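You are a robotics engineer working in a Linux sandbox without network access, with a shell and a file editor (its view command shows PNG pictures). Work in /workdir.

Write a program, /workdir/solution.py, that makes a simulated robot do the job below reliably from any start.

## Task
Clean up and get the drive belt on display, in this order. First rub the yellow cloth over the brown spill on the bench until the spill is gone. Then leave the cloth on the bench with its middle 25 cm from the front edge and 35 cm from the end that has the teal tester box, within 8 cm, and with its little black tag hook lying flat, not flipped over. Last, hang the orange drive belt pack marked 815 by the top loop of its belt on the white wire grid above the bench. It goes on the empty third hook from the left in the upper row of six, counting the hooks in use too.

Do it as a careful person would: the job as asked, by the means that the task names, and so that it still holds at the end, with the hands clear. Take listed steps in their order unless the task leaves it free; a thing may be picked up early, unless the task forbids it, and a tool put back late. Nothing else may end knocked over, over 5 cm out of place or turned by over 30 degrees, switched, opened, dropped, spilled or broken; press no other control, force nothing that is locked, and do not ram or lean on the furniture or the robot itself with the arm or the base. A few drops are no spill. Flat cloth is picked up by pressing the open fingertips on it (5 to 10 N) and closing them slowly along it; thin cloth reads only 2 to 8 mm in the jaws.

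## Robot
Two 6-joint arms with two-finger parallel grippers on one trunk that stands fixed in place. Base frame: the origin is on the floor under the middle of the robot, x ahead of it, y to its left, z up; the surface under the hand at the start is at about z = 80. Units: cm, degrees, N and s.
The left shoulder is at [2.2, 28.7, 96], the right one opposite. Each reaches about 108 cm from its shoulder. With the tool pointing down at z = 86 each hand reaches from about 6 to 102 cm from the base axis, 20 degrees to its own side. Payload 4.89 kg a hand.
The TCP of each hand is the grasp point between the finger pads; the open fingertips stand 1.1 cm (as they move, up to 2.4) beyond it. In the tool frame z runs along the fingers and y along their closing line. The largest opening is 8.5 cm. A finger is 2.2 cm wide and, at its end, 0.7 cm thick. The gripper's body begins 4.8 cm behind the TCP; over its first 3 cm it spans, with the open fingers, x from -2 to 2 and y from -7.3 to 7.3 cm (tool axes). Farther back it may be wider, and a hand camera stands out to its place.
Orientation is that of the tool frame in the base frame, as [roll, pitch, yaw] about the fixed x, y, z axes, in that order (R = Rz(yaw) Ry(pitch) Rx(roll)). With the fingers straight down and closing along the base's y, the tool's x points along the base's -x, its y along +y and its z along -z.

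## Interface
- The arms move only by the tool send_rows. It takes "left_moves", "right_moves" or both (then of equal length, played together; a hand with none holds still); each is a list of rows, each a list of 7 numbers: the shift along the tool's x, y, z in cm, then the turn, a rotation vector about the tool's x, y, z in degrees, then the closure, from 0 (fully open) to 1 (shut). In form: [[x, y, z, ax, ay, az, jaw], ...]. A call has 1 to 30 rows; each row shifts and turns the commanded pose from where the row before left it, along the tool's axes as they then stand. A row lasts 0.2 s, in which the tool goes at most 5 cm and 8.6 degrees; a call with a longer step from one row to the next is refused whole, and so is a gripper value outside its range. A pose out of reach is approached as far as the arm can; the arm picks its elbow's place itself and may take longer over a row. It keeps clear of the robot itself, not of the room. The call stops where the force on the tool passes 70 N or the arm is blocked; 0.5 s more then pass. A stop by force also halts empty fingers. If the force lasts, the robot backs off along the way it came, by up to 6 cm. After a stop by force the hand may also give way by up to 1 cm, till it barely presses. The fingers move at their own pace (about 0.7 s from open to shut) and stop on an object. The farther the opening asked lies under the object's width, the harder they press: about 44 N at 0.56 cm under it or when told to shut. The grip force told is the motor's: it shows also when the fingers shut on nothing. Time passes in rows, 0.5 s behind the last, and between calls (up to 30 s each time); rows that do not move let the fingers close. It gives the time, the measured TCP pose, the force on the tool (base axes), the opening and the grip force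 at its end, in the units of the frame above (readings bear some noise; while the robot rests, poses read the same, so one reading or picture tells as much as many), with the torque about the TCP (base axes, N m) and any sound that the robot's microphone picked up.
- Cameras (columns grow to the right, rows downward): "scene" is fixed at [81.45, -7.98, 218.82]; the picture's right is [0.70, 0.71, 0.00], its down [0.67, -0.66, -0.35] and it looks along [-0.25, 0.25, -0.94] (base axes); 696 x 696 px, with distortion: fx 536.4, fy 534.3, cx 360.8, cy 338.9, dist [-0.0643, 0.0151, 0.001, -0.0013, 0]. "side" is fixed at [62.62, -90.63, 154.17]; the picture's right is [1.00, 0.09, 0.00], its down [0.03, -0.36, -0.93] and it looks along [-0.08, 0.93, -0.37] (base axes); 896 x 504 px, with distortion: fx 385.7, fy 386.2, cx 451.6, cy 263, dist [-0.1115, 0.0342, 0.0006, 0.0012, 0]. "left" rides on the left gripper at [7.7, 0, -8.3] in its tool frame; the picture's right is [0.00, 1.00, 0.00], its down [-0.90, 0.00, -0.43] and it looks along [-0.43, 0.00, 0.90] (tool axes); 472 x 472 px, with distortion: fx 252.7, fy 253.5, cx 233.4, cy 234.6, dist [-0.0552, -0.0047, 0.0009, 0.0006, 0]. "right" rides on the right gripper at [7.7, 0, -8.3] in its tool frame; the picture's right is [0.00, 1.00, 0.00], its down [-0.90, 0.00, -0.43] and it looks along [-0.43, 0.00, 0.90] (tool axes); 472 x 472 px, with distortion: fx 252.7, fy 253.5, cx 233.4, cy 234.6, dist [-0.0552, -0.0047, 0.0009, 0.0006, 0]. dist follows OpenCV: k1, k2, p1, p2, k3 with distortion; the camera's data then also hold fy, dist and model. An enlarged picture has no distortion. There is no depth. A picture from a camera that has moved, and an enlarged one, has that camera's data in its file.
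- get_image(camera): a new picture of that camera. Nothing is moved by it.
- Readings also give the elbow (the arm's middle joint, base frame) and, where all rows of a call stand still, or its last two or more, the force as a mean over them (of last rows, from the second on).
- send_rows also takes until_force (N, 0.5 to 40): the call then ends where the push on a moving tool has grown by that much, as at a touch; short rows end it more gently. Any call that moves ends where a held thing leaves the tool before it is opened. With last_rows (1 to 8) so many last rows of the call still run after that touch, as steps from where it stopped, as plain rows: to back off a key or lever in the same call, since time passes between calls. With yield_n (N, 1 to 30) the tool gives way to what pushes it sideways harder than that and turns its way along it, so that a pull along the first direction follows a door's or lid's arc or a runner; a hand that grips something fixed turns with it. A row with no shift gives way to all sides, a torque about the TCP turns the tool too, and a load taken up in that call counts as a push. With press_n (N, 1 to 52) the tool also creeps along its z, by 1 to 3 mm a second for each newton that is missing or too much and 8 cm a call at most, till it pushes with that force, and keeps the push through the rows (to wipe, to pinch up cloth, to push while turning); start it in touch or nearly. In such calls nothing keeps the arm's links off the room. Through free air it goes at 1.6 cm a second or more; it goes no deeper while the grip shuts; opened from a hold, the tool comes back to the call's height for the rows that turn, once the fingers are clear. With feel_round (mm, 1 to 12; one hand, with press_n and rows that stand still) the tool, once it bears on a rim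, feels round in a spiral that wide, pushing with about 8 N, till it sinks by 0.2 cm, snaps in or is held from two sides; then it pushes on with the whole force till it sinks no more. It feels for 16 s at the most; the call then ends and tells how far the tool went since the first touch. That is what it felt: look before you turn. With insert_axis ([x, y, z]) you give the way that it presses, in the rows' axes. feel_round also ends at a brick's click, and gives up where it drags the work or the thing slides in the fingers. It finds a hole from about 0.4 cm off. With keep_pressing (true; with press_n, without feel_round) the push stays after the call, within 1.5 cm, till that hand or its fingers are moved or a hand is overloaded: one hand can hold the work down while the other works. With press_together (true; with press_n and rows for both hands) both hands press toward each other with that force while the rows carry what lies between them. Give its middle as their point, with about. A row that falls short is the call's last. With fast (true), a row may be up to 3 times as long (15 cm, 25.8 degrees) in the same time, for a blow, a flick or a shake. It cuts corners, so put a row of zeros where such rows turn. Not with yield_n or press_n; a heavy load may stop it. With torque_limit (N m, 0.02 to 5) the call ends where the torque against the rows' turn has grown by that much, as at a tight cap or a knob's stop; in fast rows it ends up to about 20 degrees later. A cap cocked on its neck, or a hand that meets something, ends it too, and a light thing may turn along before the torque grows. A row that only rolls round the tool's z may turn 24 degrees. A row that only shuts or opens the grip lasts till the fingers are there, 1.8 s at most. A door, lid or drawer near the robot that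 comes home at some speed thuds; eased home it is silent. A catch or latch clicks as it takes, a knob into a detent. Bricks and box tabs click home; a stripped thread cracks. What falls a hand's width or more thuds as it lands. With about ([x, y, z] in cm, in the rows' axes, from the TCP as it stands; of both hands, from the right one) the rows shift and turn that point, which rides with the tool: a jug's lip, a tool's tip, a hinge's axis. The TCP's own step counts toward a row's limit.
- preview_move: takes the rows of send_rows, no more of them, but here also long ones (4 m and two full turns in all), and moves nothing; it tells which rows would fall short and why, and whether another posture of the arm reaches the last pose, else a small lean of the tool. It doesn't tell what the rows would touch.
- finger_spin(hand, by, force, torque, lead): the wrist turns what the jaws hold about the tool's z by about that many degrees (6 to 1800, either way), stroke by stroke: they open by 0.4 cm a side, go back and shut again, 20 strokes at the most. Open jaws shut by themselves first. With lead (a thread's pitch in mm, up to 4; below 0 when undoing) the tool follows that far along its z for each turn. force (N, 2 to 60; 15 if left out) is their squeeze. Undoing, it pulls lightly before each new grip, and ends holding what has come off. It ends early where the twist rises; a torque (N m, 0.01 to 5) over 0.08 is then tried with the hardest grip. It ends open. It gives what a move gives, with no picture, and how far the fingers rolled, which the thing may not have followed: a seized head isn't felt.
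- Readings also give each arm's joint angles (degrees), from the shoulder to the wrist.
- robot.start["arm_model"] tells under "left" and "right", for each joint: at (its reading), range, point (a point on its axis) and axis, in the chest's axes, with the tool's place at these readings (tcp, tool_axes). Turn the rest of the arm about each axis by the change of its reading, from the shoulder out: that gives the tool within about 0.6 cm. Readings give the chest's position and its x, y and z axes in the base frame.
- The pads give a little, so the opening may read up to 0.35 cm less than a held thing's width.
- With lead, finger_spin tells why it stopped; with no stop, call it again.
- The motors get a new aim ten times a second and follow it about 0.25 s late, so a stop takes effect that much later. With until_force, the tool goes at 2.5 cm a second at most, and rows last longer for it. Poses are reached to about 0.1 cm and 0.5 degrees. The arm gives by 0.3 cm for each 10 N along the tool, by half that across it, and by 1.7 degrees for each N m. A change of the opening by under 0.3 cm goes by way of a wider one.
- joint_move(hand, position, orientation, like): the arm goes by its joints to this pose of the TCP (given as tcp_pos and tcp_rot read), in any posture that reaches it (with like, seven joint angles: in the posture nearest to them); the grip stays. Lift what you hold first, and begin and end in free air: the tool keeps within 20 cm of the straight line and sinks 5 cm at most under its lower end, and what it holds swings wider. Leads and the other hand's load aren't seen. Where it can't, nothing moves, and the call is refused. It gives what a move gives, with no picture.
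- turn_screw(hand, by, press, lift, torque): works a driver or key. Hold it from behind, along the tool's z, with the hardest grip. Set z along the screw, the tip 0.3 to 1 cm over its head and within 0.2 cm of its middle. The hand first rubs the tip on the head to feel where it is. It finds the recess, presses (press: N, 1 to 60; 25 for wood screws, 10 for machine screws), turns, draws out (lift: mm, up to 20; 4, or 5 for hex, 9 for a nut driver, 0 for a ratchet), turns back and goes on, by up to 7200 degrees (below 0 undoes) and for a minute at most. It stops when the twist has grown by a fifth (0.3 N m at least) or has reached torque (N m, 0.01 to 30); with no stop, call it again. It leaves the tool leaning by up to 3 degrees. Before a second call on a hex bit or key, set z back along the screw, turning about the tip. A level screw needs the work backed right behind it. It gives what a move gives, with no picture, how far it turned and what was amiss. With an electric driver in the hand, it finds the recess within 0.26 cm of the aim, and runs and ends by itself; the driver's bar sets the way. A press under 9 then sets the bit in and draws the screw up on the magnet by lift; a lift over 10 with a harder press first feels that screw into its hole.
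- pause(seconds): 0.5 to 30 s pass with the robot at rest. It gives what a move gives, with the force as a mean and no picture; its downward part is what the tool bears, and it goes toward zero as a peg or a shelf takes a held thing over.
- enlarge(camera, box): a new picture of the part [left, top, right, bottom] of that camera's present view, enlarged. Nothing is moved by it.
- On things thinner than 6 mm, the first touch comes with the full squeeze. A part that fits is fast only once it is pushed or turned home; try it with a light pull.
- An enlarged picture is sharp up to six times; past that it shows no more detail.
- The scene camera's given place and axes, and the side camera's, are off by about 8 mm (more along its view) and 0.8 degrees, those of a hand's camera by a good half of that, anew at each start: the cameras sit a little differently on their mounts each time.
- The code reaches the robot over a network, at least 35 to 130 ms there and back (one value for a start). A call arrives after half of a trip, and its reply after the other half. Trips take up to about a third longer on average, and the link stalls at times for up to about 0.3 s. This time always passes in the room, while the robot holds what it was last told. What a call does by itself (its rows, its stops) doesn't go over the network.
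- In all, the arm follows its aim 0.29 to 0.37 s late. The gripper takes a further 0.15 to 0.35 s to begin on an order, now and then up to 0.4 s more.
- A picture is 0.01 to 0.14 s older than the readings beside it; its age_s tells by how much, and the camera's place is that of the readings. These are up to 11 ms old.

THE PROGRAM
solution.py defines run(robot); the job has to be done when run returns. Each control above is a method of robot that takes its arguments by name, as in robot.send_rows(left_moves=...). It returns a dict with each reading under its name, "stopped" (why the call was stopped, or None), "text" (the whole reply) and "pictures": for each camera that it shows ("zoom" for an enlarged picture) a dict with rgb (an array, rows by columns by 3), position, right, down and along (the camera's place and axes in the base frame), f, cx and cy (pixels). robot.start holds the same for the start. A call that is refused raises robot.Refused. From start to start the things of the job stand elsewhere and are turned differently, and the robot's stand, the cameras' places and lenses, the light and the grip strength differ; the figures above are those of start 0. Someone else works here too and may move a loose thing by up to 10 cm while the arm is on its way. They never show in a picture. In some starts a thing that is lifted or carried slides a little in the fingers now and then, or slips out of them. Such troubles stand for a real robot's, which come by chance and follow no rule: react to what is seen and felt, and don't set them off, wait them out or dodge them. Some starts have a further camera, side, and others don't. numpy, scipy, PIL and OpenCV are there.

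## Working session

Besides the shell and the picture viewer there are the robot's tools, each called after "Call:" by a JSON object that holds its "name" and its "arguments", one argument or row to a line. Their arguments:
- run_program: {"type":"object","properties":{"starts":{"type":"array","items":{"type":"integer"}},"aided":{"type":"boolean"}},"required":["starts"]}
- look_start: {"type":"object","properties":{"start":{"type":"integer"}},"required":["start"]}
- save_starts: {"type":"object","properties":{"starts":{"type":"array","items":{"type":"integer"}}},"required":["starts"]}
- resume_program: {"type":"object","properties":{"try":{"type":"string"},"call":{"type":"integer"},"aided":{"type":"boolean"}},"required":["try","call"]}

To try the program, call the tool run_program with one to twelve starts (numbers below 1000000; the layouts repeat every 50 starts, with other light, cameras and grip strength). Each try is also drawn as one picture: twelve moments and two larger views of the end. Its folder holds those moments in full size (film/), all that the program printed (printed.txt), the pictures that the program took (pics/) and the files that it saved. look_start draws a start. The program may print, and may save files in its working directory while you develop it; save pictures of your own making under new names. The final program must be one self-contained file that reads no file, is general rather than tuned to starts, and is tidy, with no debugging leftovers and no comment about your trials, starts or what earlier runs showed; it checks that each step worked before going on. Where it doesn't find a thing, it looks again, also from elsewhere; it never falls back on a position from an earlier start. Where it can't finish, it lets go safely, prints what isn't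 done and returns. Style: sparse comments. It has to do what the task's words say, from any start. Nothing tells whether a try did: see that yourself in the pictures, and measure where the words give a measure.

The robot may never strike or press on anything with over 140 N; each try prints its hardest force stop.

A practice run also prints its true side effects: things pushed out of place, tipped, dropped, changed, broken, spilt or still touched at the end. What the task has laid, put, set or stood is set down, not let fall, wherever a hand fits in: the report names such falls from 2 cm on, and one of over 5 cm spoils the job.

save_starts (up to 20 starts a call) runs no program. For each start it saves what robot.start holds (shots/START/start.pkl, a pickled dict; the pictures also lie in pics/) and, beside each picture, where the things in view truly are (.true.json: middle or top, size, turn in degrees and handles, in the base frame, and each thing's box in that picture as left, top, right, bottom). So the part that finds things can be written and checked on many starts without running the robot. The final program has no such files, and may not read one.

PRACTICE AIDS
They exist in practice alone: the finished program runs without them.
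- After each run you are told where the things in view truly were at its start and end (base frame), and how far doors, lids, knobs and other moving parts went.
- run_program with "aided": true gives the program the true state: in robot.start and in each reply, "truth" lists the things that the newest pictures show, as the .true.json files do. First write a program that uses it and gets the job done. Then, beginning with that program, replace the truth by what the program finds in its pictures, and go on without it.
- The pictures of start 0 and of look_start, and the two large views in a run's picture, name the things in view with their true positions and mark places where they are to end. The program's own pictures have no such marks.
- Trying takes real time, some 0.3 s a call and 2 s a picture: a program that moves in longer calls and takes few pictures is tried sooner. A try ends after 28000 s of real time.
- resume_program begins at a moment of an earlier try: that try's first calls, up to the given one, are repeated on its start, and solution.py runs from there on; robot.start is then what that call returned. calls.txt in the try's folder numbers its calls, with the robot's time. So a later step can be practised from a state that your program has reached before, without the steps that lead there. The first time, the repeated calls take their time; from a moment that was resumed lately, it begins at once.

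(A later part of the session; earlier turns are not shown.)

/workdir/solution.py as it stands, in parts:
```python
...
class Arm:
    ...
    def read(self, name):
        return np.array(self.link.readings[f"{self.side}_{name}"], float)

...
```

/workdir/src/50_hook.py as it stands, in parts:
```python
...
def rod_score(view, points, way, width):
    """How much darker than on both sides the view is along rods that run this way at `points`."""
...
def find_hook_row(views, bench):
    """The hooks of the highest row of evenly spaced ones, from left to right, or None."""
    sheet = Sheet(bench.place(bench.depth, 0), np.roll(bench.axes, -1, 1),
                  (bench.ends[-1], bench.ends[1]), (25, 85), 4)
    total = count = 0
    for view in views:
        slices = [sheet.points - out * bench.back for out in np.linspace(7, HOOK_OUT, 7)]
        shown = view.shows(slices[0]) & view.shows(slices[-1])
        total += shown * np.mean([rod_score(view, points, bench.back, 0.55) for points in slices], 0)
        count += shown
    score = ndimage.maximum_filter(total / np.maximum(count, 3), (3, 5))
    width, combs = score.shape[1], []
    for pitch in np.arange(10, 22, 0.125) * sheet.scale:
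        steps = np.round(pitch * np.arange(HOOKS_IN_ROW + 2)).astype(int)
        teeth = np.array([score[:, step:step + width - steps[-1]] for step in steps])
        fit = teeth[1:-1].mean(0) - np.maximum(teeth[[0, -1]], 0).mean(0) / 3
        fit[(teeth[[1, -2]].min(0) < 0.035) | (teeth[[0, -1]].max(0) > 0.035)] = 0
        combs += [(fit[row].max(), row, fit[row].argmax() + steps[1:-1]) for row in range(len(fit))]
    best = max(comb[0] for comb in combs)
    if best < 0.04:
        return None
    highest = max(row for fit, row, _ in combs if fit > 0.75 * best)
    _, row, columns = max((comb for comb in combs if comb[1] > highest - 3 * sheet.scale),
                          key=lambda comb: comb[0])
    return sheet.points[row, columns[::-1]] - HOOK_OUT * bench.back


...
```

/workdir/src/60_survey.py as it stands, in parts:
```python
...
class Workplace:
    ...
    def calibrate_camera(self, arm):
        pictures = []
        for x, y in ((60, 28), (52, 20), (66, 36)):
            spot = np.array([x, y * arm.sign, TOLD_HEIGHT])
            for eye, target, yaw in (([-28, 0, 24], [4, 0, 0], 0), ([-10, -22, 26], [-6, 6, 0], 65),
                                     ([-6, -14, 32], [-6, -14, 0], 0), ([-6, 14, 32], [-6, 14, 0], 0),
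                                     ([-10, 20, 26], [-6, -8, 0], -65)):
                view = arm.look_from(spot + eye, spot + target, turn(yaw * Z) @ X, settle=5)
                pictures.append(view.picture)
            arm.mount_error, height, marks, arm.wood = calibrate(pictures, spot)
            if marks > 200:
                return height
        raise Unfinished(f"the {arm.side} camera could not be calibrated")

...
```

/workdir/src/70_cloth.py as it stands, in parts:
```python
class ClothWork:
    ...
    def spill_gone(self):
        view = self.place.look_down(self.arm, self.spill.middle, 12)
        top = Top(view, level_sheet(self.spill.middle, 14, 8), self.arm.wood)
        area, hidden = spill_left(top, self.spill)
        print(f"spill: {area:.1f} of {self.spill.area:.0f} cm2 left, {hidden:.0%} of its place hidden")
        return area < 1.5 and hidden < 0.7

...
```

```bash
cd /workdir && ls runs/019_start66 runs/019_start66/film; cat runs/019_start66/printed.txt | head -70
```

```text
runs/019_start66:
calls.txt
film
film.png
pics
printed.txt
solution.py

runs/019_start66/film:
00_0s.png
01_20s.png
02_40s.png
03_64s.png
04_89s.png
05_108s.png
06_134s.png
07_164s.png
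08_195s.png
09_237s.png
10_282s.png
11_326s.png
  cal [-0.31  0.57 -0.26 -0.53 -0.03  0.23] 79.98 724
  cal [-0.04 -0.18 -0.55 -0.4  -0.11  0.02] 79.96 1035
  [68] survey -> (array([30.01,  0.04, 79.97]), array([ 1.,  0., -0.]), np.float64(79.9), array([100.26, -60.06]), -1)
    ! 71.5 right [73.32, -6.89, 125.49] F [0.4, -0.3, -0.4] gap 8.54  ['right hand out of reach, approached as far as the arm can: row 11 (row 11: joint 3 at its end (1 is at the shoulder); short by 0.6 cm and 0.0 degrees)']
spill: 0.0 of 32 cm2 left, 0% of its place hidden
tag: fits 0.88 face up, 0.72 flipped
cloth: 2.5 cm from its place
    ! 196.4 right [81.68, 21.18, 137.19] F [0.0, 0.6, 0.4] gap 8.55  ['right hand out of reach, approached as far as the arm can: row 3 (row 3: joint 3 at its end (1 is at the shoulder); short by 0.7 cm and 2.0 degrees)']
  [202] find_hook -> [ 98.24  27.51 142.89]
  [216] hover 0 -> (True, array([61.66, 36.09, 81.07]), array([ -0.  ,   0.  , -94.01]), np.float64(0.992))
  [224] grasp -> (True, array(2.09), array(24.))
    ! 226.0 left [53.93, 36.52, 93.65] F [0.5, 0.1, 0.1] gap 2.09  ['heard: thud']
    ! 227.2 left [51.18, 32.29, 93.46] F [-0.5, 0.2, 0.1] gap 0.03 stopped in row 3 (left hand): the held thing left the tool; the commanded pose is now the  
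the pack slipped out of the fingers
  [243] seek -> (array([61.29, 35.98, 81.07]), array([ -0.  ,   0.  , -94.52]), np.float64(0.966))
  [248] hover 0 -> (False, array([61.36, 35.99, 81.07]), array([  0.  ,  -0.  , -94.45]), np.float64(0.992))
  [261] seek -> (array([55.9 , 40.1 , 81.07]), array([ -0.  ,   0.  , -94.55]), np.float64(0.971))
  [266] hover 3 -> (True, array([56.02, 40.09, 81.07]), array([  0.  ,  -0.  , -94.62]), np.float64(0.993))
  [274] grasp -> (True, array(2.06), array(23.5))
  [286] watch -> (array([-6.92,  0.22,  2.96]), 'held', array([-0.  ,  0.1 ,  0.08]), array([-1.05, -0.03, -0.33]), array([0.2, 0.2, 0. ]))
  [288] watch -> (array([-2.87, -0.11,  1.79]), 'held', array([-0.02,  0.09,  0.08]), array([-1.02,  0.08, -0.34]), array([ 0.9,  0.3, -1.8]))
  [297] watch -> (array([ 1.27,  0.27, -0.09]), 'held', array([-0.04,  0.11,  0.16]), array([-1.14,  0.14, -0.21]), array([-0.9, -0.7, -1.1]))
  [300] watch -> (array([ 4.6 , -0.06,  0.07]), 'held', array([-0.04,  0.13,  0.16]), array([-1.13,  0.13, -0.18]), array([-0.2, -0.3, -2.1]))
    ! 302.3 left [101.15, 27.43, 126.61] F [-1.1, 0.5, 0.6] gap 2.06 stopped in row 4 (left hand): the force on the tool changed by as much as was asked; the c 
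  [302] thread -> True
  [307] see_hanging -> (array([ 4.52, -0.04, -0.61]), array([ 0.04, -0.01, -0.53]), np.float64(0.996), array([-0.28,  0.23,  3.16]))
  [311] see_hanging -> (array([ 4.52, -0.05, -0.62]), array([ 0.03,  0.01, -0.52]), np.float64(0.996), array([-0.55,  0.11,  8.06]))
pack: its eye is 4.5 cm along the hook, -0.0 aside, -0.6 above
finished
```

```bash
cd /workdir && python - <<'EOF'
def sub(path, old, new):
    s=open(path).read()
    assert s.count(old)==1,(path,old,s.count(old))
    open(path,'w').write(s.replace(old,new))
sub('src/50_hook.py','''        total += shown * np.mean([rod_score(view, points, bench.back, 0.55) for points in slices], 0)
''','''        total += shown * np.mean([rod_score(view, cut, bench.back, 0.55) for cut in slices], 0)
''')
sub('src/60_survey.py','''            for eye, target, yaw in (([-28, 0, 24], [4, 0, 0], 0), ([-10, -22, 26], [-6, 6, 0], 65),
                                     ([-6, -14, 32], [-6, -14, 0], 0), ([-6, 14, 32], [-6, 14, 0], 0),
                                     ([-10, 20, 26], [-6, -8, 0], -65)):
''','''            for eye, target, yaw in (([-28, 0, 24], [4, 0, 0], 0),
                                     ([-10, -22, 26], [-6, 6, 0], 65),
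                                     ([-6, -14, 32], [-6, -14, 0], 0),
                                     ([-6, 14, 32], [-6, 14, 0], 0),
                                     ([-10, 20, 26], [-6, -8, 0], -65)):
''')
sub('src/70_cloth.py','''f"spill: {area:.1f} of {self.spill.area:.0f} cm2 left, {hidden:.0%} of its place hidden"''',
'''f"spill: {area:.1f} of {self.spill.area:.0f} cm2 left, {hidden:.0%} hidden"''')
EOF
cat src/*.py > solution.py; awk 'length>100' solution.py; python - <<'EOF'
import ast,re
s=open('/workdir/solution.py').read()
t=ast.parse(s)
names=set()
for n in ast.walk(t):
    if isinstance(n,(ast.FunctionDef,ast.ClassDef)): names.add(n.name)
    if isinstance(n,ast.Name) and isinstance(n.ctx,ast.Store): names.add(n.id)
    if isinstance(n,ast.Attribute) and isinstance(n.ctx,ast.Store): names.add(n.attr)
for k in sorted(names):
    if len(re.findall(r'\b'+k+r'\b',s))<2: print('unused',k)
EOF
cp solution.py out/solution_clean_023.py
```

```text
(no output)
```

Call:
{"name": "run_program", "arguments": {
  "starts": [71,72,73,74,75,76]
}}

```text
start 71: the program ran to its end; ended at 346 s after 181 calls; force stops 0; side effects: none; picture: runs/023_start71/film.png
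truly, at the start (base frame, cm): microfibre cloth middle [69.0, -11.0, 80.5]; bench top top [65.0, 15.0, 80.0], turned -180.0 degrees; 815 drive belt pack middle [58.2, 23.8, 81.1], turned -41.0 degrees; third upper bench hook top [98.0, 22.5, 143.0], turned -90.0 degrees
truly, at the end (base frame, cm): microfibre cloth middle [50.5, -27.0, 80.6]; bench top top [65.0, 15.0, 80.0], turned -180.0 degrees; 815 drive belt pack middle [97.2, 22.5, 134.5], turned -90.0 degrees; third upper bench hook top [98.0, 22.5, 143.0], turned -90.0 degrees; front brake pad pack middle [54.9, 45.7, 80.5], turned -87.0 degrees; indicator bulb middle [65.0, -47.6, 83.2], turned -180.0 degrees; indicator bulb middle [65.0, -51.1, 83.2], turned -180.0 degrees; cloth hook middle [61.4, -42.2, 80.2], turned -48.0 degrees; blackened bulb middle [65.0, -54.6, 83.2], turned -180.0 degrees; bearing pack middle [54.1, 60.9, 80.6], turned -93.0 degrees; bulb rack middle [65.0, -53.0, 81.2], turned 180.0 degrees
truly, parts that move: plugs drawer slides from 0 (shut) to 330 (open) mm: 0 at the start, 0 to 0 on the way, 0 at the end; sundries drawer slides from 0 (shut) to 330 (open) mm: 0 at the start, 0 to 0 on the way, 0 at the end; tester power switch turns from -12 (shut) to 12 (open) degrees: -12 at the start, -12 to -12 on the way, -12 at the end; test button slides from 0 (shut) to 4 (open) mm: -0 at the start, -0 to -0 on the way, -0 at the end; degreaser spray bottle trigger turns from 0 (shut) to 20 (open) degrees: -0 at the start, -0 to -0 on the way, -0 at the end
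spill: 0.0 of 33 cm2 left, 0% hidden
tag: fits 0.92 face up, 0.70 flipped
cloth: 2.2 cm from its place
the pack slipped out of the fingers
the pack slipped out of the fingers
pack: hangs on the hook, 4.2 cm behind its tip
finished

start 72: the program ran to its end; ended at 281 s after 139 calls; force stops 0; side effects: none; picture: runs/023_start72/film.png
truly, at the start (base frame, cm): microfibre cloth middle [69.0, -11.0, 80.5]; bench top top [65.0, 15.0, 80.0], turned -180.0 degrees; 815 drive belt pack middle [54.4, 30.3, 81.1], turned -93.0 degrees; third upper bench hook top [98.0, 22.5, 143.0], turned -90.0 degrees
truly, at the end (base frame, cm): microfibre cloth middle [50.7, -26.8, 80.5]; bench top top [65.0, 15.0, 80.0], turned -180.0 degrees; 815 drive belt pack middle [97.5, 22.5, 134.5], turned -90.0 degrees; third upper bench hook top [98.0, 22.5, 143.0], turned -90.0 degrees; indicator bulb middle [65.0, -47.6, 83.2], turned -180.0 degrees; front brake pad pack middle [57.4, 45.7, 80.5], turned -87.0 degrees; indicator bulb middle [65.0, -51.1, 83.2], turned -180.0 degrees; cloth hook middle [61.0, -42.3, 80.2], turned -49.0 degrees; blackened bulb middle [65.0, -54.6, 83.2], turned -180.0 degrees; bulb rack middle [65.0, -53.0, 81.2], turned 180.0 degrees; bearing pack middle [56.6, 60.9, 80.6], turned -93.0 degrees
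truly, parts that move: tester power switch turns from -12 (shut) to 12 (open) degrees: -12 at the start, -12 to -12 on the way, -12 at the end; test button slides from 0 (shut) to 4 (open) mm: -0 at the start, -0 to -0 on the way, -0 at the end; degreaser spray bottle trigger turns from 0 (shut) to 20 (open) degrees: -0 at the start, -0 to -0 on the way, -0 at the end
spill: 0.0 of 33 cm2 left, 0% hidden
tag: fits 0.90 face up, 0.70 flipped
cloth: 2.5 cm from its place
pack: hangs on the hook, 4.4 cm behind its tip
finished

start 73: the program ran to its end; ended at 327 s after 167 calls; force stops 0; side effects: none; picture: runs/023_start73/film.png
truly, at the start (base frame, cm): microfibre cloth middle [74.0, -16.0, 80.5]; bench top top [70.0, 10.0, 80.0], turned -180.0 degrees; 815 drive belt pack middle [61.7, 20.3, 81.1], turned -64.0 degrees; third upper bench hook top [103.0, 17.5, 143.0], turned -90.0 degrees; front brake pad pack middle [58.0, 40.7, 80.5], turned -87.0 degrees
truly, at the end (base frame, cm): microfibre cloth middle [55.4, -31.9, 80.5]; bench top top [70.0, 10.0, 80.0], turned -180.0 degrees; 815 drive belt pack middle [102.4, 17.5, 134.5], turned -90.0 degrees; third upper bench hook top [103.0, 17.5, 143.0], turned -90.0 degrees; front brake pad pack middle [58.0, 40.7, 80.5], turned -87.0 degrees; bearing pack middle [57.2, 55.9, 80.6], turned -93.0 degrees; cloth hook middle [65.8, -47.4, 80.2], turned -49.0 degrees; indicator bulb middle [70.0, -52.6, 83.2], turned -180.0 degrees; indicator bulb middle [70.0, -56.1, 83.2], turned -180.0 degrees
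truly, parts that move: plugs drawer slides from 0 (shut) to 330 (open) mm: 0 at the start, 0 to 0 on the way, 0 at the end; sundries drawer slides from 0 (shut) to 330 (open) mm: 0 at the start, 0 to 0 on the way, 0 at the end; tester power switch turns from -12 (shut) to 12 (open) degrees: -12 at the start, -12 to -12 on the way, -12 at the end; degreaser spray bottle trigger turns from 0 (shut) to 20 (open) degrees: -0 at the start, -0 to -0 on the way, -0 at the end; test button slides from 0 (shut) to 4 (open) mm: -0 at the start, -0 to -0 on the way, -0 at the end
spill: 0.0 of 30 cm2 left, 0% hidden
tag: fits 0.91 face up, 0.70 flipped
cloth: 2.2 cm from its place
the pack slipped out of the fingers
pack: hangs on the hook, 4.4 cm behind its tip
finished

start 74: the program ran to its end; ended at 276 s after 140 calls; force stops 0; side effects: none; picture: runs/023_start74/film.png
truly, at the start (base frame, cm): microfibre cloth middle [64.0, -16.0, 80.5]; bench top top [60.0, 10.0, 80.0], turned -180.0 degrees; 815 drive belt pack middle [52.9, 19.3, 81.1], turned -82.0 degrees; third upper bench hook top [93.0, 17.5, 143.0], turned -90.0 degrees; front brake pad pack middle [91.9, 32.7, 136.3], turned -88.0 degrees; rear brake pad pack middle [91.9, 32.7, 106.3], turned -87.0 degrees; hand grip pack middle [94.0, -27.5, 133.7], turned -90.0 degrees; front brake pad pack middle [51.1, 40.7, 80.5], turned -87.0 degrees
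truly, at the end (base frame, cm): microfibre cloth middle [45.8, -31.8, 80.6]; bench top top [60.0, 10.0, 80.0], turned -180.0 degrees; 815 drive belt pack middle [92.5, 17.5, 134.5], turned -90.0 degrees; third upper bench hook top [93.0, 17.5, 143.0], turned -90.0 degrees; front brake pad pack middle [51.1, 40.7, 80.5], turned -87.0 degrees; indicator bulb middle [60.0, -52.6, 83.2], turned -180.0 degrees; cloth hook middle [56.0, -47.4, 80.2], turned -48.0 degrees; indicator bulb middle [60.0, -56.1, 83.2], turned -180.0 degrees; bearing pack middle [50.3, 55.9, 80.6], turned -93.0 degrees; blackened bulb middle [60.0, -59.6, 83.2], turned -180.0 degrees; bulb rack middle [60.0, -58.0, 81.2], turned 180.0 degrees
truly, parts that move: plugs drawer slides from 0 (shut) to 330 (open) mm: 0 at the start, 0 to 0 on the way, 0 at the end; parts scale tare button slides from 0 (shut) to 2 (open) mm: -0 at the start, -0 to -0 on the way, -0 at the end; sundries drawer slides from 0 (shut) to 330 (open) mm: 0 at the start, 0 to 0 on the way, 0 at the end; tester power switch turns from -12 (shut) to 12 (open) degrees: -12 at the start, -12 to -12 on the way, -12 at the end; test button slides from 0 (shut) to 4 (open) mm: -0 at the start, -0 to -0 on the way, -0 at the end; degreaser spray bottle trigger turns from 0 (shut) to 20 (open) degrees: -0 at the start, -0 to -0 on the way, -0 at the end
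spill: 0.0 of 32 cm2 left, 0% hidden
tag: fits 0.92 face up, 0.72 flipped
cloth: 2.5 cm from its place
pack: hangs on the hook, 4.4 cm behind its tip
finished

start 75: the program ran to its end; ended at 267 s after 138 calls; force stops 0; side effects: none; picture: runs/023_start75/film.png
truly, at the start (base frame, cm): microfibre cloth middle [74.0, -6.0, 80.5]; bench top top [70.0, 20.0, 80.0], turned -180.0 degrees; 815 drive belt pack middle [64.0, 31.2, 81.1], turned -66.0 degrees; third upper bench hook top [103.0, 27.5, 143.0], turned -90.0 degrees
truly, at the end (base frame, cm): microfibre cloth middle [55.3, -22.0, 80.6]; bench top top [70.0, 20.0, 80.0], turned -180.0 degrees; 815 drive belt pack middle [102.5, 27.5, 134.5], turned -90.0 degrees; third upper bench hook top [103.0, 27.5, 143.0], turned -90.0 degrees; indicator bulb middle [70.0, -42.6, 83.2], turned -180.0 degrees; front brake pad pack middle [62.3, 50.7, 80.5], turned -87.0 degrees; indicator bulb middle [70.0, -46.1, 83.2], turned -180.0 degrees; blackened bulb middle [70.0, -49.6, 83.2], turned -180.0 degrees; cloth hook middle [65.8, -37.5, 80.2], turned -49.0 degrees
truly, parts that move: plugs drawer slides from 0 (shut) to 330 (open) mm: 0 at the start, 0 to 0 on the way, 0 at the end; tester power switch turns from -12 (shut) to 12 (open) degrees: -12 at the start, -12 to -12 on the way, -12 at the end; test button slides from 0 (shut) to 4 (open) mm: -0 at the start, -0 to -0 on the way, -0 at the end; degreaser spray bottle trigger turns from 0 (shut) to 20 (open) degrees: -0 at the start, -0 to -0 on the way, -0 at the end; sundries drawer slides from 0 (shut) to 330 (open) mm: 0 at the start, 0 to 0 on the way, 0 at the end
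spill: 0.0 of 31 cm2 left, 0% hidden
tag: fits 0.89 face up, 0.75 flipped
cloth: 2.2 cm from its place
pack: hangs on the hook, 4.3 cm behind its tip
finished

start 76: the program ran to its end; ended at 353 s after 183 calls; force stops 0; side effects: none; picture: runs/023_start76/film.png
truly, at the start (base frame, cm): microfibre cloth middle [69.0, -16.0, 80.5]; bench top top [65.0, 10.0, 80.0], turned -180.0 degrees; 815 drive belt pack middle [54.2, 22.5, 81.1], turned -92.0 degrees; third upper bench hook top [98.0, 17.5, 143.0], turned -90.0 degrees; front brake pad pack middle [58.3, 40.7, 80.5], turned -87.0 degrees
truly, at the end (base frame, cm): microfibre cloth middle [50.5, -31.9, 80.5]; bench top top [65.0, 10.0, 80.0], turned -180.0 degrees; 815 drive belt pack middle [97.2, 17.5, 134.5], turned -90.0 degrees; third upper bench hook top [98.0, 17.5, 143.0], turned -90.0 degrees; front brake pad pack middle [58.3, 40.7, 80.5], turned -87.0 degrees; indicator bulb middle [65.0, -52.6, 83.2], turned -180.0 degrees; cloth hook middle [60.9, -47.6, 80.2], turned -50.0 degrees; bearing pack middle [57.5, 55.9, 80.6], turned -93.0 degrees; indicator bulb middle [65.0, -56.1, 83.2], turned -180.0 degrees; blackened bulb middle [65.0, -59.6, 83.2], turned -180.0 degrees
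truly, parts that move: parts scale tare button slides from 0 (shut) to 2 (open) mm: -0 at the start, -0 to -0 on the way, -0 at the end; tester power switch turns from -12 (shut) to 12 (open) degrees: -12 at the start, -12 to -12 on the way, -12 at the end; test button slides from 0 (shut) to 4 (open) mm: -0 at the start, -0 to -0 on the way, -0 at the end; degreaser spray bottle trigger turns from 0 (shut) to 20 (open) degrees: -0 at the start, -0 to -0 on the way, -0 at the end; plugs drawer slides from 0 (shut) to 330 (open) mm: 0 at the start, 0 to 0 on the way, 0 at the end; brakes drawer slides from 0 (shut) to 330 (open) mm: 0 at the start, 0 to 0 on the way, 0 at the end
spill: 0.0 of 33 cm2 left, 0% hidden
tag: fits 0.92 face up, 0.68 flipped
cloth: 2.0 cm from its place
the pack slipped out of the fingers
the pack slipped out of the fingers
pack: hangs on the hook, 4.3 cm behind its tip
finished
```

View /workdir/runs/023_start71/film.png

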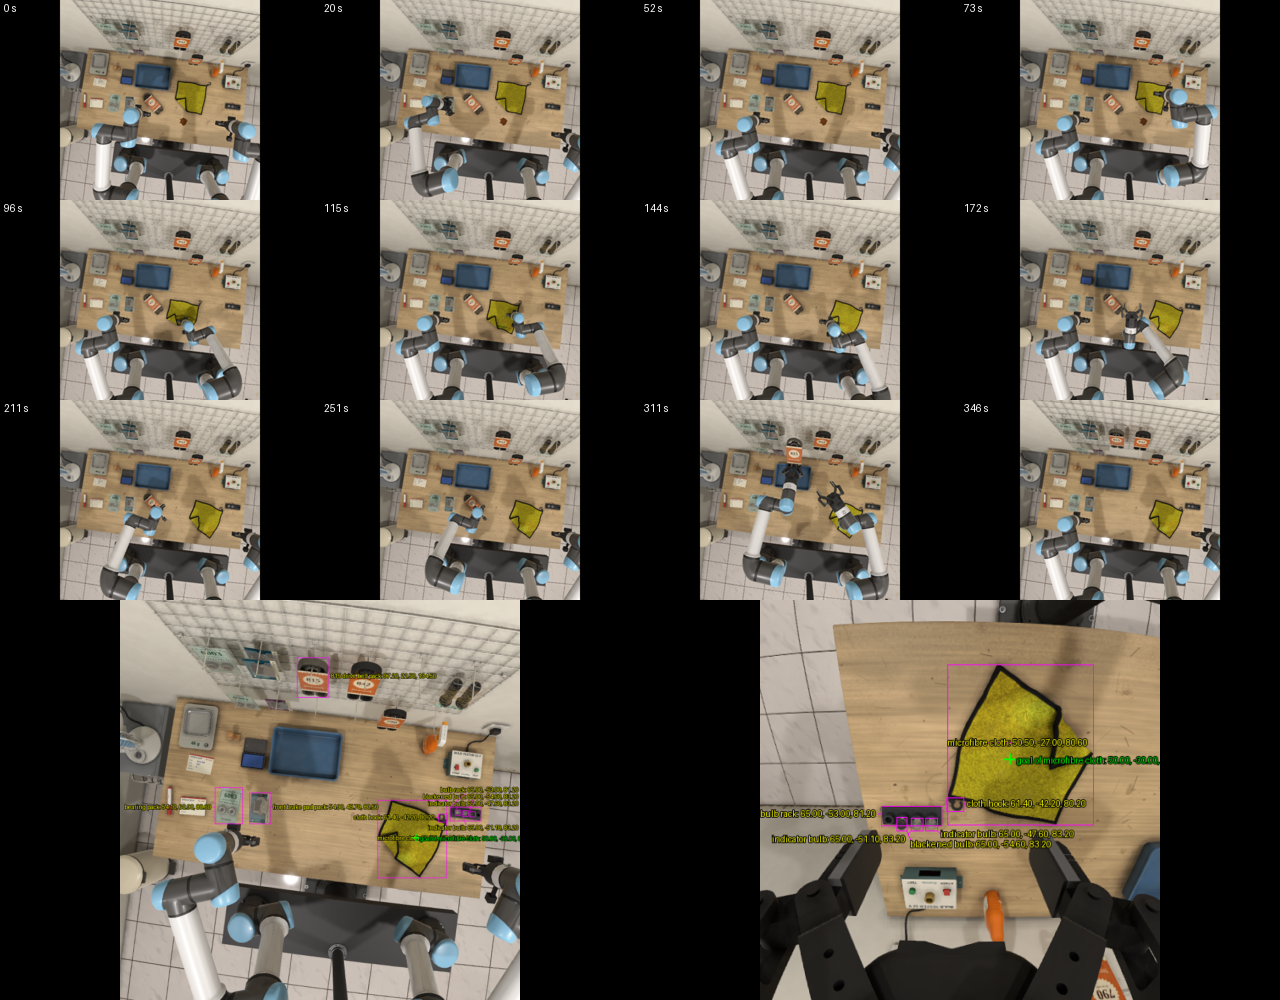

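Call:
{"name": "run_program", "arguments": {
  "starts": [78,79,80,81,82,83,84,85,86,87,88,89]
}}

```text
start 78: the program ran to its end; ended at 276 s after 139 calls; force stops 0; side effects: none; picture: runs/024_start78/film.png
truly, at the start (base frame, cm): microfibre cloth middle [74.0, -11.0, 80.5]; bench top top [70.0, 15.0, 80.0], turned -180.0 degrees; 815 drive belt pack middle [64.2, 28.1, 81.1], turned 82.0 degrees; third upper bench hook top [103.0, 22.5, 143.0], turned -90.0 degrees
truly, at the end (base frame, cm): microfibre cloth middle [55.6, -26.6, 80.5]; bench top top [70.0, 15.0, 80.0], turned -180.0 degrees; 815 drive belt pack middle [102.4, 22.5, 134.5], turned -89.0 degrees; third upper bench hook top [103.0, 22.5, 143.0], turned -90.0 degrees; front brake pad pack middle [61.6, 45.7, 80.5], turned -87.0 degrees; indicator bulb middle [70.0, -47.6, 83.2], turned -180.0 degrees; cloth hook middle [65.9, -42.3, 80.2], turned -50.0 degrees; indicator bulb middle [70.0, -51.1, 83.2], turned -180.0 degrees; blackened bulb middle [70.0, -54.6, 83.2], turned -180.0 degrees; bearing pack middle [60.8, 60.9, 80.6], turned -93.0 degrees
truly, parts that move: plugs drawer slides from 0 (shut) to 330 (open) mm: 0 at the start, 0 to 0 on the way, 0 at the end; tester power switch turns from -12 (shut) to 12 (open) degrees: -12 at the start, -12 to -12 on the way, -12 at the end; test button slides from 0 (shut) to 4 (open) mm: -0 at the start, -0 to -0 on the way, -0 at the end; degreaser spray bottle trigger turns from 0 (shut) to 20 (open) degrees: -0 at the start, -0 to -0 on the way, -0 at the end; sundries drawer slides from 0 (shut) to 330 (open) mm: 0 at the start, 0 to 0 on the way, 0 at the end
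spill: 0.0 of 32 cm2 left, 0% hidden
tag: fits 0.91 face up, 0.69 flipped
cloth: 2.5 cm from its place
pack: hangs on the hook, 4.5 cm behind its tip
finished

start 79: the program ran to its end; ended at 269 s after 141 calls; force stops 0; side effects: none; picture: runs/024_start79/film.png
truly, at the start (base frame, cm): microfibre cloth middle [74.0, -16.0, 80.5]; bench top top [70.0, 10.0, 80.0], turned -180.0 degrees; 815 drive belt pack middle [63.7, 18.6, 81.1], turned -174.0 degrees; third upper bench hook top [103.0, 17.5, 143.0], turned -90.0 degrees
truly, at the end (base frame, cm): microfibre cloth middle [55.0, -32.0, 80.6]; bench top top [70.0, 10.0, 80.0], turned -180.0 degrees; 815 drive belt pack middle [102.8, 17.5, 134.5], turned -90.0 degrees; third upper bench hook top [103.0, 17.5, 143.0], turned -90.0 degrees; front brake pad pack middle [60.2, 40.7, 80.5], turned -87.0 degrees; bearing pack middle [59.4, 55.9, 80.6], turned -93.0 degrees; cloth hook middle [64.8, -48.1, 80.2], turned -53.0 degrees; indicator bulb middle [70.0, -52.6, 83.2], turned -180.0 degrees; indicator bulb middle [70.0, -56.1, 83.2], turned -180.0 degrees
truly, parts that move: plugs drawer slides from 0 (shut) to 330 (open) mm: 0 at the start, 0 to 0 on the way, 0 at the end; brakes drawer slides from 0 (shut) to 330 (open) mm: 0 at the start, 0 to 0 on the way, 0 at the end; tester power switch turns from -12 (shut) to 12 (open) degrees: -12 at the start, -12 to -12 on the way, -12 at the end; test button slides from 0 (shut) to 4 (open) mm: -0 at the start, -0 to -0 on the way, -0 at the end; degreaser spray bottle trigger turns from 0 (shut) to 20 (open) degrees: -0 at the start, -0 to -0 on the way, -0 at the end
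spill: 0.0 of 33 cm2 left, 0% hidden
tag: fits 0.94 face up, 0.69 flipped
cloth: 2.1 cm from its place
pack: hangs on the hook, 4.7 cm behind its tip
finished

start 80: the program ran to its end; ended at 320 s after 166 calls; force stops 0; side effects: none; picture: runs/024_start80/film.png
truly, at the start (base frame, cm): microfibre cloth middle [64.0, -11.0, 80.5]; bench top top [60.0, 15.0, 80.0], turned -180.0 degrees; 815 drive belt pack middle [52.2, 25.9, 81.1], turned -99.0 degrees; third upper bench hook top [93.0, 22.5, 143.0], turned -90.0 degrees; hand grip pack middle [94.0, -22.5, 133.7], turned -90.0 degrees; indicator bulb middle [60.0, -47.6, 83.2], turned -180.0 degrees
truly, at the end (base frame, cm): microfibre cloth middle [45.4, -27.1, 80.6]; bench top top [60.0, 15.0, 80.0], turned -180.0 degrees; 815 drive belt pack middle [92.3, 22.5, 134.5], turned -90.0 degrees; third upper bench hook top [93.0, 22.5, 143.0], turned -90.0 degrees; indicator bulb middle [60.0, -47.6, 83.2], turned -180.0 degrees; front brake pad pack middle [50.8, 45.7, 80.5], turned -87.0 degrees; indicator bulb middle [60.0, -51.1, 83.2], turned -180.0 degrees; cloth hook middle [55.8, -42.7, 80.2], turned -51.0 degrees; blackened bulb middle [60.0, -54.6, 83.2], turned -180.0 degrees; bulb rack middle [60.0, -53.0, 81.2], turned 180.0 degrees; bearing pack middle [50.0, 60.9, 80.6], turned -93.0 degrees
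truly, parts that move: plugs drawer slides from 0 (shut) to 330 (open) mm: 0 at the start, 0 to 0 on the way, 0 at the end; sundries drawer slides from 0 (shut) to 330 (open) mm: 0 at the start, 0 to 0 on the way, 0 at the end; tester power switch turns from -12 (shut) to 12 (open) degrees: -12 at the start, -12 to -12 on the way, -12 at the end; test button slides from 0 (shut) to 4 (open) mm: -0 at the start, -0 to -0 on the way, -0 at the end; degreaser spray bottle trigger turns from 0 (shut) to 20 (open) degrees: -0 at the start, -0 to -0 on the way, -0 at the end
spill: 0.0 of 32 cm2 left, 0% hidden
tag: fits 0.92 face up, 0.68 flipped
cloth: 2.2 cm from its place
pack: hangs on the hook, 4.4 cm behind its tip
finished

start 81: the program ran to its end; ended at 295 s after 151 calls; force stops 0; side effects: none; picture: runs/024_start81/film.png
truly, at the start (base frame, cm): microfibre cloth middle [74.0, -16.0, 80.5]; bench top top [70.0, 10.0, 80.0], turned -180.0 degrees; 815 drive belt pack middle [61.8, 20.4, 81.1], turned -54.0 degrees; third upper bench hook top [103.0, 17.5, 143.0], turned -90.0 degrees
truly, at the end (base frame, cm): microfibre cloth middle [55.5, -31.8, 80.5]; bench top top [70.0, 10.0, 80.0], turned -180.0 degrees; 815 drive belt pack middle [102.4, 17.5, 134.5], turned -89.0 degrees; third upper bench hook top [103.0, 17.5, 143.0], turned -90.0 degrees; front brake pad pack middle [61.1, 40.7, 80.5], turned -87.0 degrees; bearing pack middle [60.3, 55.9, 80.6], turned -93.0 degrees; cloth hook middle [65.7, -47.4, 80.2], turned -47.0 degrees; indicator bulb middle [70.0, -52.6, 83.2], turned -180.0 degrees; indicator bulb middle [70.0, -56.1, 83.2], turned -180.0 degrees
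truly, parts that move: plugs drawer slides from 0 (shut) to 330 (open) mm: 0 at the start, 0 to 0 on the way, 0 at the end; brakes drawer slides from 0 (shut) to 330 (open) mm: 0 at the start, 0 to 0 on the way, 0 at the end; sundries drawer slides from 0 (shut) to 330 (open) mm: 0 at the start, 0 to 0 on the way, 0 at the end; tester power switch turns from -12 (shut) to 12 (open) degrees: -12 at the start, -12 to -12 on the way, -12 at the end; test button slides from 0 (shut) to 4 (open) mm: -0 at the start, -0 to -0 on the way, -0 at the end; degreaser spray bottle trigger turns from 0 (shut) to 20 (open) degrees: -0 at the start, -0 to -0 on the way, -0 at the end
spill: 0.0 of 32 cm2 left, 0% hidden
tag: fits 0.91 face up, 0.73 flipped
cloth: 2.5 cm from its place
pack: hangs on the hook, 4.4 cm behind its tip
finished

start 82: the program ran to its end; ended at 284 s after 138 calls; force stops 0; side effects: none; picture: runs/024_start82/film.png
truly, at the start (base frame, cm): microfibre cloth middle [74.0, -6.0, 80.5]; bench top top [70.0, 20.0, 80.0], turned -180.0 degrees; 815 drive belt pack middle [60.5, 32.3, 81.1], turned 109.0 degrees; third upper bench hook top [103.0, 27.5, 143.0], turned -90.0 degrees
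truly, at the end (base frame, cm): microfibre cloth middle [55.4, -22.0, 80.6]; bench top top [70.0, 20.0, 80.0], turned -180.0 degrees; 815 drive belt pack middle [102.7, 27.5, 134.5], turned -90.0 degrees; third upper bench hook top [103.0, 27.5, 143.0], turned -90.0 degrees; front brake pad pack middle [58.3, 50.7, 80.5], turned -87.0 degrees; indicator bulb middle [70.0, -42.6, 83.2], turned -180.0 degrees; indicator bulb middle [70.0, -46.1, 83.2], turned -180.0 degrees; blackened bulb middle [70.0, -49.6, 83.2], turned -180.0 degrees; cloth hook middle [66.0, -37.5, 80.2], turned -51.0 degrees
truly, parts that move: plugs drawer slides from 0 (shut) to 330 (open) mm: 0 at the start, 0 to 0 on the way, 0 at the end; sundries drawer slides from 0 (shut) to 330 (open) mm: 0 at the start, 0 to 0 on the way, 0 at the end; tester power switch turns from -12 (shut) to 12 (open) degrees: -12 at the start, -12 to -12 on the way, -12 at the end; test button slides from 0 (shut) to 4 (open) mm: -0 at the start, -0 to -0 on the way, -0 at the end; degreaser spray bottle trigger turns from 0 (shut) to 20 (open) degrees: -0 at the start, -0 to -0 on the way, -0 at the end
spill: 0.0 of 32 cm2 left, 0% hidden
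tag: fits 0.88 face up, 0.74 flipped
cloth: 2.3 cm from its place
pack: hangs on the hook, 4.7 cm behind its tip
finished

start 83: the program ran to its end; ended at 320 s after 161 calls; force stops 0; side effects: none; picture: runs/024_start83/film.png
truly, at the start (base frame, cm): microfibre cloth middle [69.0, -11.0, 80.5]; bench top top [65.0, 15.0, 80.0], turned -180.0 degrees; 815 drive belt pack middle [58.8, 31.0, 81.1], turned -85.0 degrees; third upper bench hook top [98.0, 22.5, 143.0], turned -90.0 degrees
truly, at the end (base frame, cm): microfibre cloth middle [50.5, -27.0, 80.5]; bench top top [65.0, 15.0, 80.0], turned -180.0 degrees; 815 drive belt pack middle [97.3, 22.5, 134.5], turned -90.0 degrees; third upper bench hook top [98.0, 22.5, 143.0], turned -90.0 degrees; indicator bulb middle [65.0, -47.6, 83.2], turned -180.0 degrees; indicator bulb middle [65.0, -51.1, 83.2], turned -180.0 degrees; cloth hook middle [60.7, -42.8, 80.2], turned -52.0 degrees; front brake pad pack middle [60.0, 45.7, 80.5], turned -87.0 degrees; blackened bulb middle [65.0, -54.6, 83.2], turned -180.0 degrees; bulb rack middle [65.0, -53.0, 81.2], turned 180.0 degrees; bearing pack middle [59.2, 60.9, 80.6], turned -93.0 degrees
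truly, parts that move: plugs drawer slides from 0 (shut) to 330 (open) mm: 0 at the start, 0 to 0 on the way, 0 at the end; tester power switch turns from -12 (shut) to 12 (open) degrees: -12 at the start, -12 to -12 on the way, -12 at the end; test button slides from 0 (shut) to 4 (open) mm: -0 at the start, -0 to -0 on the way, -0 at the end; degreaser spray bottle trigger turns from 0 (shut) to 20 (open) degrees: -0 at the start, -0 to -0 on the way, -0 at the end; sundries drawer slides from 0 (shut) to 330 (open) mm: 0 at the start, 0 to 0 on the way, 0 at the end
spill: 0.0 of 32 cm2 left, 0% hidden
tag: fits 0.92 face up, 0.68 flipped
cloth: 2.2 cm from its place
the pack slipped out of the fingers
pack: hangs on the hook, 4.3 cm behind its tip
finished

start 84: the program ran to its end; ended at 307 s after 152 calls; force stops 0; side effects: none; picture: runs/024_start84/film.png
truly, at the start (base frame, cm): microfibre cloth middle [74.0, -11.0, 80.5]; bench top top [70.0, 15.0, 80.0], turned -180.0 degrees; 815 drive belt pack middle [65.5, 22.4, 81.1], turned -172.0 degrees; third upper bench hook top [103.0, 22.5, 143.0], turned -90.0 degrees
truly, at the end (base frame, cm): microfibre cloth middle [55.2, -27.1, 80.6]; bench top top [70.0, 15.0, 80.0], turned -180.0 degrees; 815 drive belt pack middle [102.5, 22.5, 134.5], turned -90.0 degrees; third upper bench hook top [103.0, 22.5, 143.0], turned -90.0 degrees; front brake pad pack middle [63.6, 45.7, 80.5], turned -87.0 degrees; indicator bulb middle [70.0, -47.6, 83.2], turned -180.0 degrees; cloth hook middle [66.1, -42.3, 80.2], turned -48.0 degrees; indicator bulb middle [70.0, -51.1, 83.2], turned -180.0 degrees; blackened bulb middle [70.0, -54.6, 83.2], turned -180.0 degrees
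truly, parts that move: plugs drawer slides from 0 (shut) to 330 (open) mm: 0 at the start, 0 to 0 on the way, 0 at the end; sundries drawer slides from 0 (shut) to 330 (open) mm: 0 at the start, 0 to 0 on the way, 0 at the end; tester power switch turns from -12 (shut) to 12 (open) degrees: -12 at the start, -12 to -12 on the way, -12 at the end; test button slides from 0 (shut) to 4 (open) mm: -0 at the start, -0 to -0 on the way, -0 at the end
spill: 0.0 of 33 cm2 left, 0% hidden
tag: fits 0.92 face up, 0.70 flipped
cloth: 2.2 cm from its place
pack: hangs on the hook, 4.4 cm behind its tip
finished

start 85: the program ran to its end; ended at 276 s after 138 calls; force stops 0; side effects: none; picture: runs/024_start85/film.png
truly, at the start (base frame, cm): microfibre cloth middle [64.0, -11.0, 80.5]; bench top top [60.0, 15.0, 80.0], turned -180.0 degrees; 815 drive belt pack middle [49.8, 31.0, 81.1], turned -94.0 degrees; third upper bench hook top [93.0, 22.5, 143.0], turned -90.0 degrees; front brake pad pack middle [91.9, 37.7, 136.3], turned -88.0 degrees; hand grip pack middle [94.0, -22.5, 133.7], turned -90.0 degrees; indicator bulb middle [60.0, -47.6, 83.2], turned -180.0 degrees; rear brake pad pack middle [91.9, 37.7, 106.3], turned -87.0 degrees
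truly, at the end (base frame, cm): microfibre cloth middle [45.4, -27.0, 80.5]; bench top top [60.0, 15.0, 80.0], turned -180.0 degrees; 815 drive belt pack middle [92.4, 22.5, 134.5], turned -90.0 degrees; third upper bench hook top [93.0, 22.5, 143.0], turned -90.0 degrees; indicator bulb middle [60.0, -47.6, 83.2], turned -180.0 degrees; front brake pad pack middle [48.2, 45.7, 80.5], turned -87.0 degrees; indicator bulb middle [60.0, -51.1, 83.2], turned -180.0 degrees; cloth hook middle [55.3, -43.0, 80.2], turned -52.0 degrees; blackened bulb middle [60.0, -54.6, 83.2], turned -180.0 degrees; bulb rack middle [60.0, -53.0, 81.2], turned 180.0 degrees; bearing pack middle [47.4, 60.9, 80.6], turned -93.0 degrees
truly, parts that move: plugs drawer slides from 0 (shut) to 330 (open) mm: 0 at the start, 0 to 0 on the way, 0 at the end; sundries drawer slides from 0 (shut) to 330 (open) mm: 0 at the start, 0 to 0 on the way, 0 at the end; tester power switch turns from -12 (shut) to 12 (open) degrees: -12 at the start, -12 to -12 on the way, -12 at the end; test button slides from 0 (shut) to 4 (open) mm: -0 at the start, -0 to -0 on the way, -0 at the end; degreaser spray bottle trigger turns from 0 (shut) to 20 (open) degrees: -0 at the start, -0 to -0 on the way, -0 at the end; brakes drawer slides from 0 (shut) to 330 (open) mm: 0 at the start, 0 to 0 on the way, 0 at the end
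spill: 0.0 of 31 cm2 left, 0% hidden
tag: fits 0.93 face up, 0.69 flipped
cloth: 2.3 cm from its place
pack: hangs on the hook, 4.5 cm behind its tip
finished

start 86: the program ran to its end; ended at 306 s after 151 calls; force stops 0; side effects: none; picture: runs/024_start86/film.png
truly, at the start (base frame, cm): microfibre cloth middle [64.0, -6.0, 80.5]; bench top top [60.0, 20.0, 80.0], turned -180.0 degrees; 815 drive belt pack middle [51.4, 31.1, 81.1], turned 106.0 degrees; third upper bench hook top [93.0, 27.5, 143.0], turned -90.0 degrees; indicator bulb middle [60.0, -42.6, 83.2], turned -180.0 degrees; indicator bulb middle [60.0, -46.1, 83.2], turned -180.0 degrees
truly, at the end (base frame, cm): microfibre cloth middle [45.6, -21.9, 80.6]; bench top top [60.0, 20.0, 80.0], turned -180.0 degrees; 815 drive belt pack middle [92.3, 27.5, 134.5], turned -90.0 degrees; third upper bench hook top [93.0, 27.5, 143.0], turned -90.0 degrees; indicator bulb middle [60.0, -42.6, 83.2], turned -180.0 degrees; indicator bulb middle [60.0, -46.1, 83.2], turned -180.0 degrees; blackened bulb middle [60.0, -49.6, 83.2], turned -180.0 degrees; front brake pad pack middle [50.4, 50.7, 80.5], turned -87.0 degrees; cloth hook middle [55.9, -37.6, 80.2], turned -50.0 degrees; bulb rack middle [60.0, -48.0, 81.2], turned 180.0 degrees; bearing pack middle [49.6, 65.9, 80.6], turned -93.0 degrees
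truly, parts that move: plugs drawer slides from 0 (shut) to 330 (open) mm: 0 at the start, 0 to 0 on the way, 0 at the end; sundries drawer slides from 0 (shut) to 330 (open) mm: 0 at the start, 0 to 0 on the way, 0 at the end; tester power switch turns from -12 (shut) to 12 (open) degrees: -12 at the start, -12 to -12 on the way, -12 at the end; test button slides from 0 (shut) to 4 (open) mm: -0 at the start, -0 to -0 on the way, -0 at the end; degreaser spray bottle trigger turns from 0 (shut) to 20 (open) degrees: -0 at the start, -0 to -0 on the way, -0 at the end
spill: 0.0 of 33 cm2 left, 0% hidden
tag: fits 0.91 face up, 0.68 flipped
cloth: 2.1 cm from its place
pack: hangs on the hook, 4.3 cm behind its tip
finished

start 87: the program ran to its end; ended at 360 s after 190 calls; force stops 0; side effects: none; picture: runs/024_start87/film.png
truly, at the start (base frame, cm): microfibre cloth middle [69.0, -11.0, 80.5]; bench top top [65.0, 15.0, 80.0], turned -180.0 degrees; 815 drive belt pack middle [56.9, 27.8, 81.1], turned 139.0 degrees; third upper bench hook top [98.0, 22.5, 143.0], turned -90.0 degrees
truly, at the end (base frame, cm): microfibre cloth middle [50.2, -27.1, 80.6]; bench top top [65.0, 15.0, 80.0], turned -180.0 degrees; 815 drive belt pack middle [97.5, 22.5, 134.5], turned -90.0 degrees; third upper bench hook top [98.0, 22.5, 143.0], turned -90.0 degrees; front brake pad pack middle [53.4, 45.7, 80.5], turned -87.0 degrees; indicator bulb middle [65.0, -47.6, 83.2], turned -180.0 degrees; indicator bulb middle [65.0, -51.1, 83.2], turned -180.0 degrees; cloth hook middle [60.8, -42.6, 80.2], turned -50.0 degrees; blackened bulb middle [65.0, -54.6, 83.2], turned -180.0 degrees; bearing pack middle [52.6, 60.9, 80.6],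 turned -93.0 degrees; bulb rack middle [65.0, -53.0, 81.2], turned 180.0 degrees
truly, parts that move: tester power switch turns from -12 (shut) to 12 (open) degrees: -12 at the start, -12 to -12 on the way, -12 at the end; test button slides from 0 (shut) to 4 (open) mm: -0 at the start, -0 to -0 on the way, -0 at the end; degreaser spray bottle trigger turns from 0 (shut) to 20 (open) degrees: -0 at the start, -0 to -0 on the way, -0 at the end; plugs drawer slides from 0 (shut) to 330 (open) mm: 0 at the start, 0 to 0 on the way, 0 at the end; brakes drawer slides from 0 (shut) to 330 (open) mm: 0 at the start, 0 to 0 on the way, 0 at the end
spill: 0.0 of 32 cm2 left, 0% hidden
tag: fits 0.90 face up, 0.67 flipped
cloth: 2.1 cm from its place
the pack slipped out of the fingers
the pack slipped out of the fingers
pack: hangs on the hook, 4.4 cm behind its tip
finished

start 88: the program ran to its end; ended at 316 s after 161 calls; force stops 0; side effects: none; picture: runs/024_start88/film.png
truly, at the start (base frame, cm): microfibre cloth middle [64.0, -6.0, 80.5]; bench top top [60.0, 20.0, 80.0], turned -180.0 degrees; 815 drive belt pack middle [51.1, 28.0, 81.1], turned -102.0 degrees; third upper bench hook top [93.0, 27.5, 143.0], turned -90.0 degrees; indicator bulb middle [60.0, -42.6, 83.2], turned -180.0 degrees; indicator bulb middle [60.0, -46.1, 83.2], turned -180.0 degrees
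truly, at the end (base frame, cm): microfibre cloth middle [45.7, -21.9, 80.5]; bench top top [60.0, 20.0, 80.0], turned -180.0 degrees; 815 drive belt pack middle [92.6, 27.5, 134.5], turned -89.0 degrees; third upper bench hook top [93.0, 27.5, 143.0], turned -90.0 degrees; indicator bulb middle [60.0, -42.6, 83.2], turned -180.0 degrees; indicator bulb middle [60.0, -46.1, 83.2], turned -180.0 degrees; blackened bulb middle [60.0, -49.6, 83.2], turned -180.0 degrees; front brake pad pack middle [51.0, 50.7, 80.5], turned -87.0 degrees; cloth hook middle [56.0, -37.6, 80.2], turned -52.0 degrees; bulb rack middle [60.0, -48.0, 81.2], turned 180.0 degrees; bearing pack middle [50.2, 65.9, 80.6], turned -93.0 degrees
truly, parts that move: plugs drawer slides from 0 (shut) to 330 (open) mm: 0 at the start, 0 to 0 on the way, 0 at the end; tester power switch turns from -12 (shut) to 12 (open) degrees: -12 at the start, -12 to -12 on the way, -12 at the end; test button slides from 0 (shut) to 4 (open) mm: -0 at the start, -0 to -0 on the way, -0 at the end; degreaser spray bottle trigger turns from 0 (shut) to 20 (open) degrees: -0 at the start, -0 to -0 on the way, -0 at the end
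spill: 0.0 of 32 cm2 left, 0% hidden
tag: fits 0.93 face up, 0.68 flipped
cloth: 2.4 cm from its place
the pack slipped out of the fingers
pack: hangs on the hook, 4.5 cm behind its tip
finished

start 89: the program ran to its end; ended at 357 s after 183 calls; force stops 0; side effects: none; picture: runs/024_start89/film.png
truly, at the start (base frame, cm): microfibre cloth middle [69.0, -16.0, 80.5]; bench top top [65.0, 10.0, 80.0], turned -180.0 degrees; 815 drive belt pack middle [57.7, 18.9, 81.1], turned 12.0 degrees; third upper bench hook top [98.0, 17.5, 143.0], turned -90.0 degrees; front brake pad pack middle [57.2, 40.7, 80.5], turned -87.0 degrees
truly, at the end (base frame, cm): microfibre cloth middle [50.6, -32.0, 80.5]; bench top top [65.0, 10.0, 80.0], turned -180.0 degrees; 815 drive belt pack middle [97.4, 17.5, 134.5], turned -90.0 degrees; third upper bench hook top [98.0, 17.5, 143.0], turned -90.0 degrees; front brake pad pack middle [57.2, 40.7, 80.5], turned -87.0 degrees; indicator bulb middle [65.0, -52.6, 83.2], turned -180.0 degrees; cloth hook middle [60.8, -47.6, 80.2], turned -50.0 degrees; bearing pack middle [56.4, 55.9, 80.6], turned -93.0 degrees; indicator bulb middle [65.0, -56.1, 83.2], turned -180.0 degrees; blackened bulb middle [65.0, -59.6, 83.2], turned -180.0 degrees; bulb rack middle [65.0, -58.0, 81.2], turned 180.0 degrees
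truly, parts that move: plugs drawer slides from 0 (shut) to 330 (open) mm: 0 at the start, 0 to 0 on the way, 0 at the end; brakes drawer slides from 0 (shut) to 330 (open) mm: 0 at the start, 0 to 0 on the way, 0 at the end; sundries drawer slides from 0 (shut) to 330 (open) mm: 0 at the start, 0 to 0 on the way, 0 at the end; tester power switch turns from -12 (shut) to 12 (open) degrees: -12 at the start, -12 to -12 on the way, -12 at the end; test button slides from 0 (shut) to 4 (open) mm: -0 at the start, -0 to -0 on the way, -0 at the end; degreaser spray bottle trigger turns from 0 (shut) to 20 (open) degrees: -0 at the start, -0 to -0 on the way, -0 at the end
spill: 0.0 of 32 cm2 left, 0% hidden
tag: fits 0.91 face up, 0.72 flipped
cloth: 2.3 cm from its place
the pack slipped out of the fingers
the pack slipped out of the fingers
pack: hangs on the hook, 4.4 cm behind its tip
finished
```

```bash
cd /workdir && ls runs/024_start80/pics | head -80 | tr '\n' ' '; cat dev/runlib.py; sed -n 1,12p runs/024_start80/calls.txt | cut -c1-200
```

```text
000_left.json 000_left.png 000_right.json 000_right.png 000_scene.json 000_scene.png 000_side.json 000_side.png 005_left.json 005_left.png 007_left.json 007_left.png 010_left.json 010_left.png 012_left.json 012_left.png 015_left.json 015_left.png 019_right.json 019_right.png 022_right.json 022_right.png 024_right.json 024_right.png 027_right.json 027_right.png 029_right.json 029_right.png 033_left.json 033_left.png 035_left.json 035_left.png 038_left.json 038_left.png 041_right.json 041_right.png 044_right.json 044_right.png 046_right.json 046_right.png 050_left.json 050_left.png 052_left.json 052_left.png 054_left.json 054_left.png 058_right.json 058_right.png 060_right.json 060_right.png 063_right.json 063_right.png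 066_left.json 066_left.png 069_left.json 069_left.png 071_left.json 071_left.png 075_right.json 075_right.png 077_right.json 077_right.png 079_right.json 079_right.png 083_right.json 083_right.png 087_right.json 087_right.png 101_right.json 101_right.png 104_right.json 104_right.png 114_right.json 114_right.png 118_right.json 118_right.png 127_right.json 127_right.png 129_right.json 129_right.png exec(open('/workdir/dev/lib.py').read())
import os
def pics(run,cam=None):
    fs=sorted(glob.glob(f'/workdir/runs/{run}/pics/*.png'))
    return [f for f in fs if not os.path.basename(f).startswith('000') and (cam is None or f.endswith(f'_{cam}.png'))]
def cal(run):
    f=f'/workdir/runs/{run}/cal.pkl'
    if os.path.exists(f): return pickle.load(open(f,'rb'))
    out={}
    for cam,s in (('left',1),('right',-1)):
        out[cam]=calibrate([load_pic(f) for f in pics(run,cam)[:5]],np.array([60,28*s,80.]))
    pickle.dump(out,open(f,'wb')); return out
1 3.0 s send_rows
2 4.5 s send_rows
3 7.4 s send_rows
4 7.5 s get_image
5 11.0 s send_rows
6 11.1 s get_image
7 14.8 s send_rows
8 14.8 s get_image
9 18.0 s send_rows
10 18.0 s get_image
11 21.8 s send_rows
12 21.8 s get_image
```

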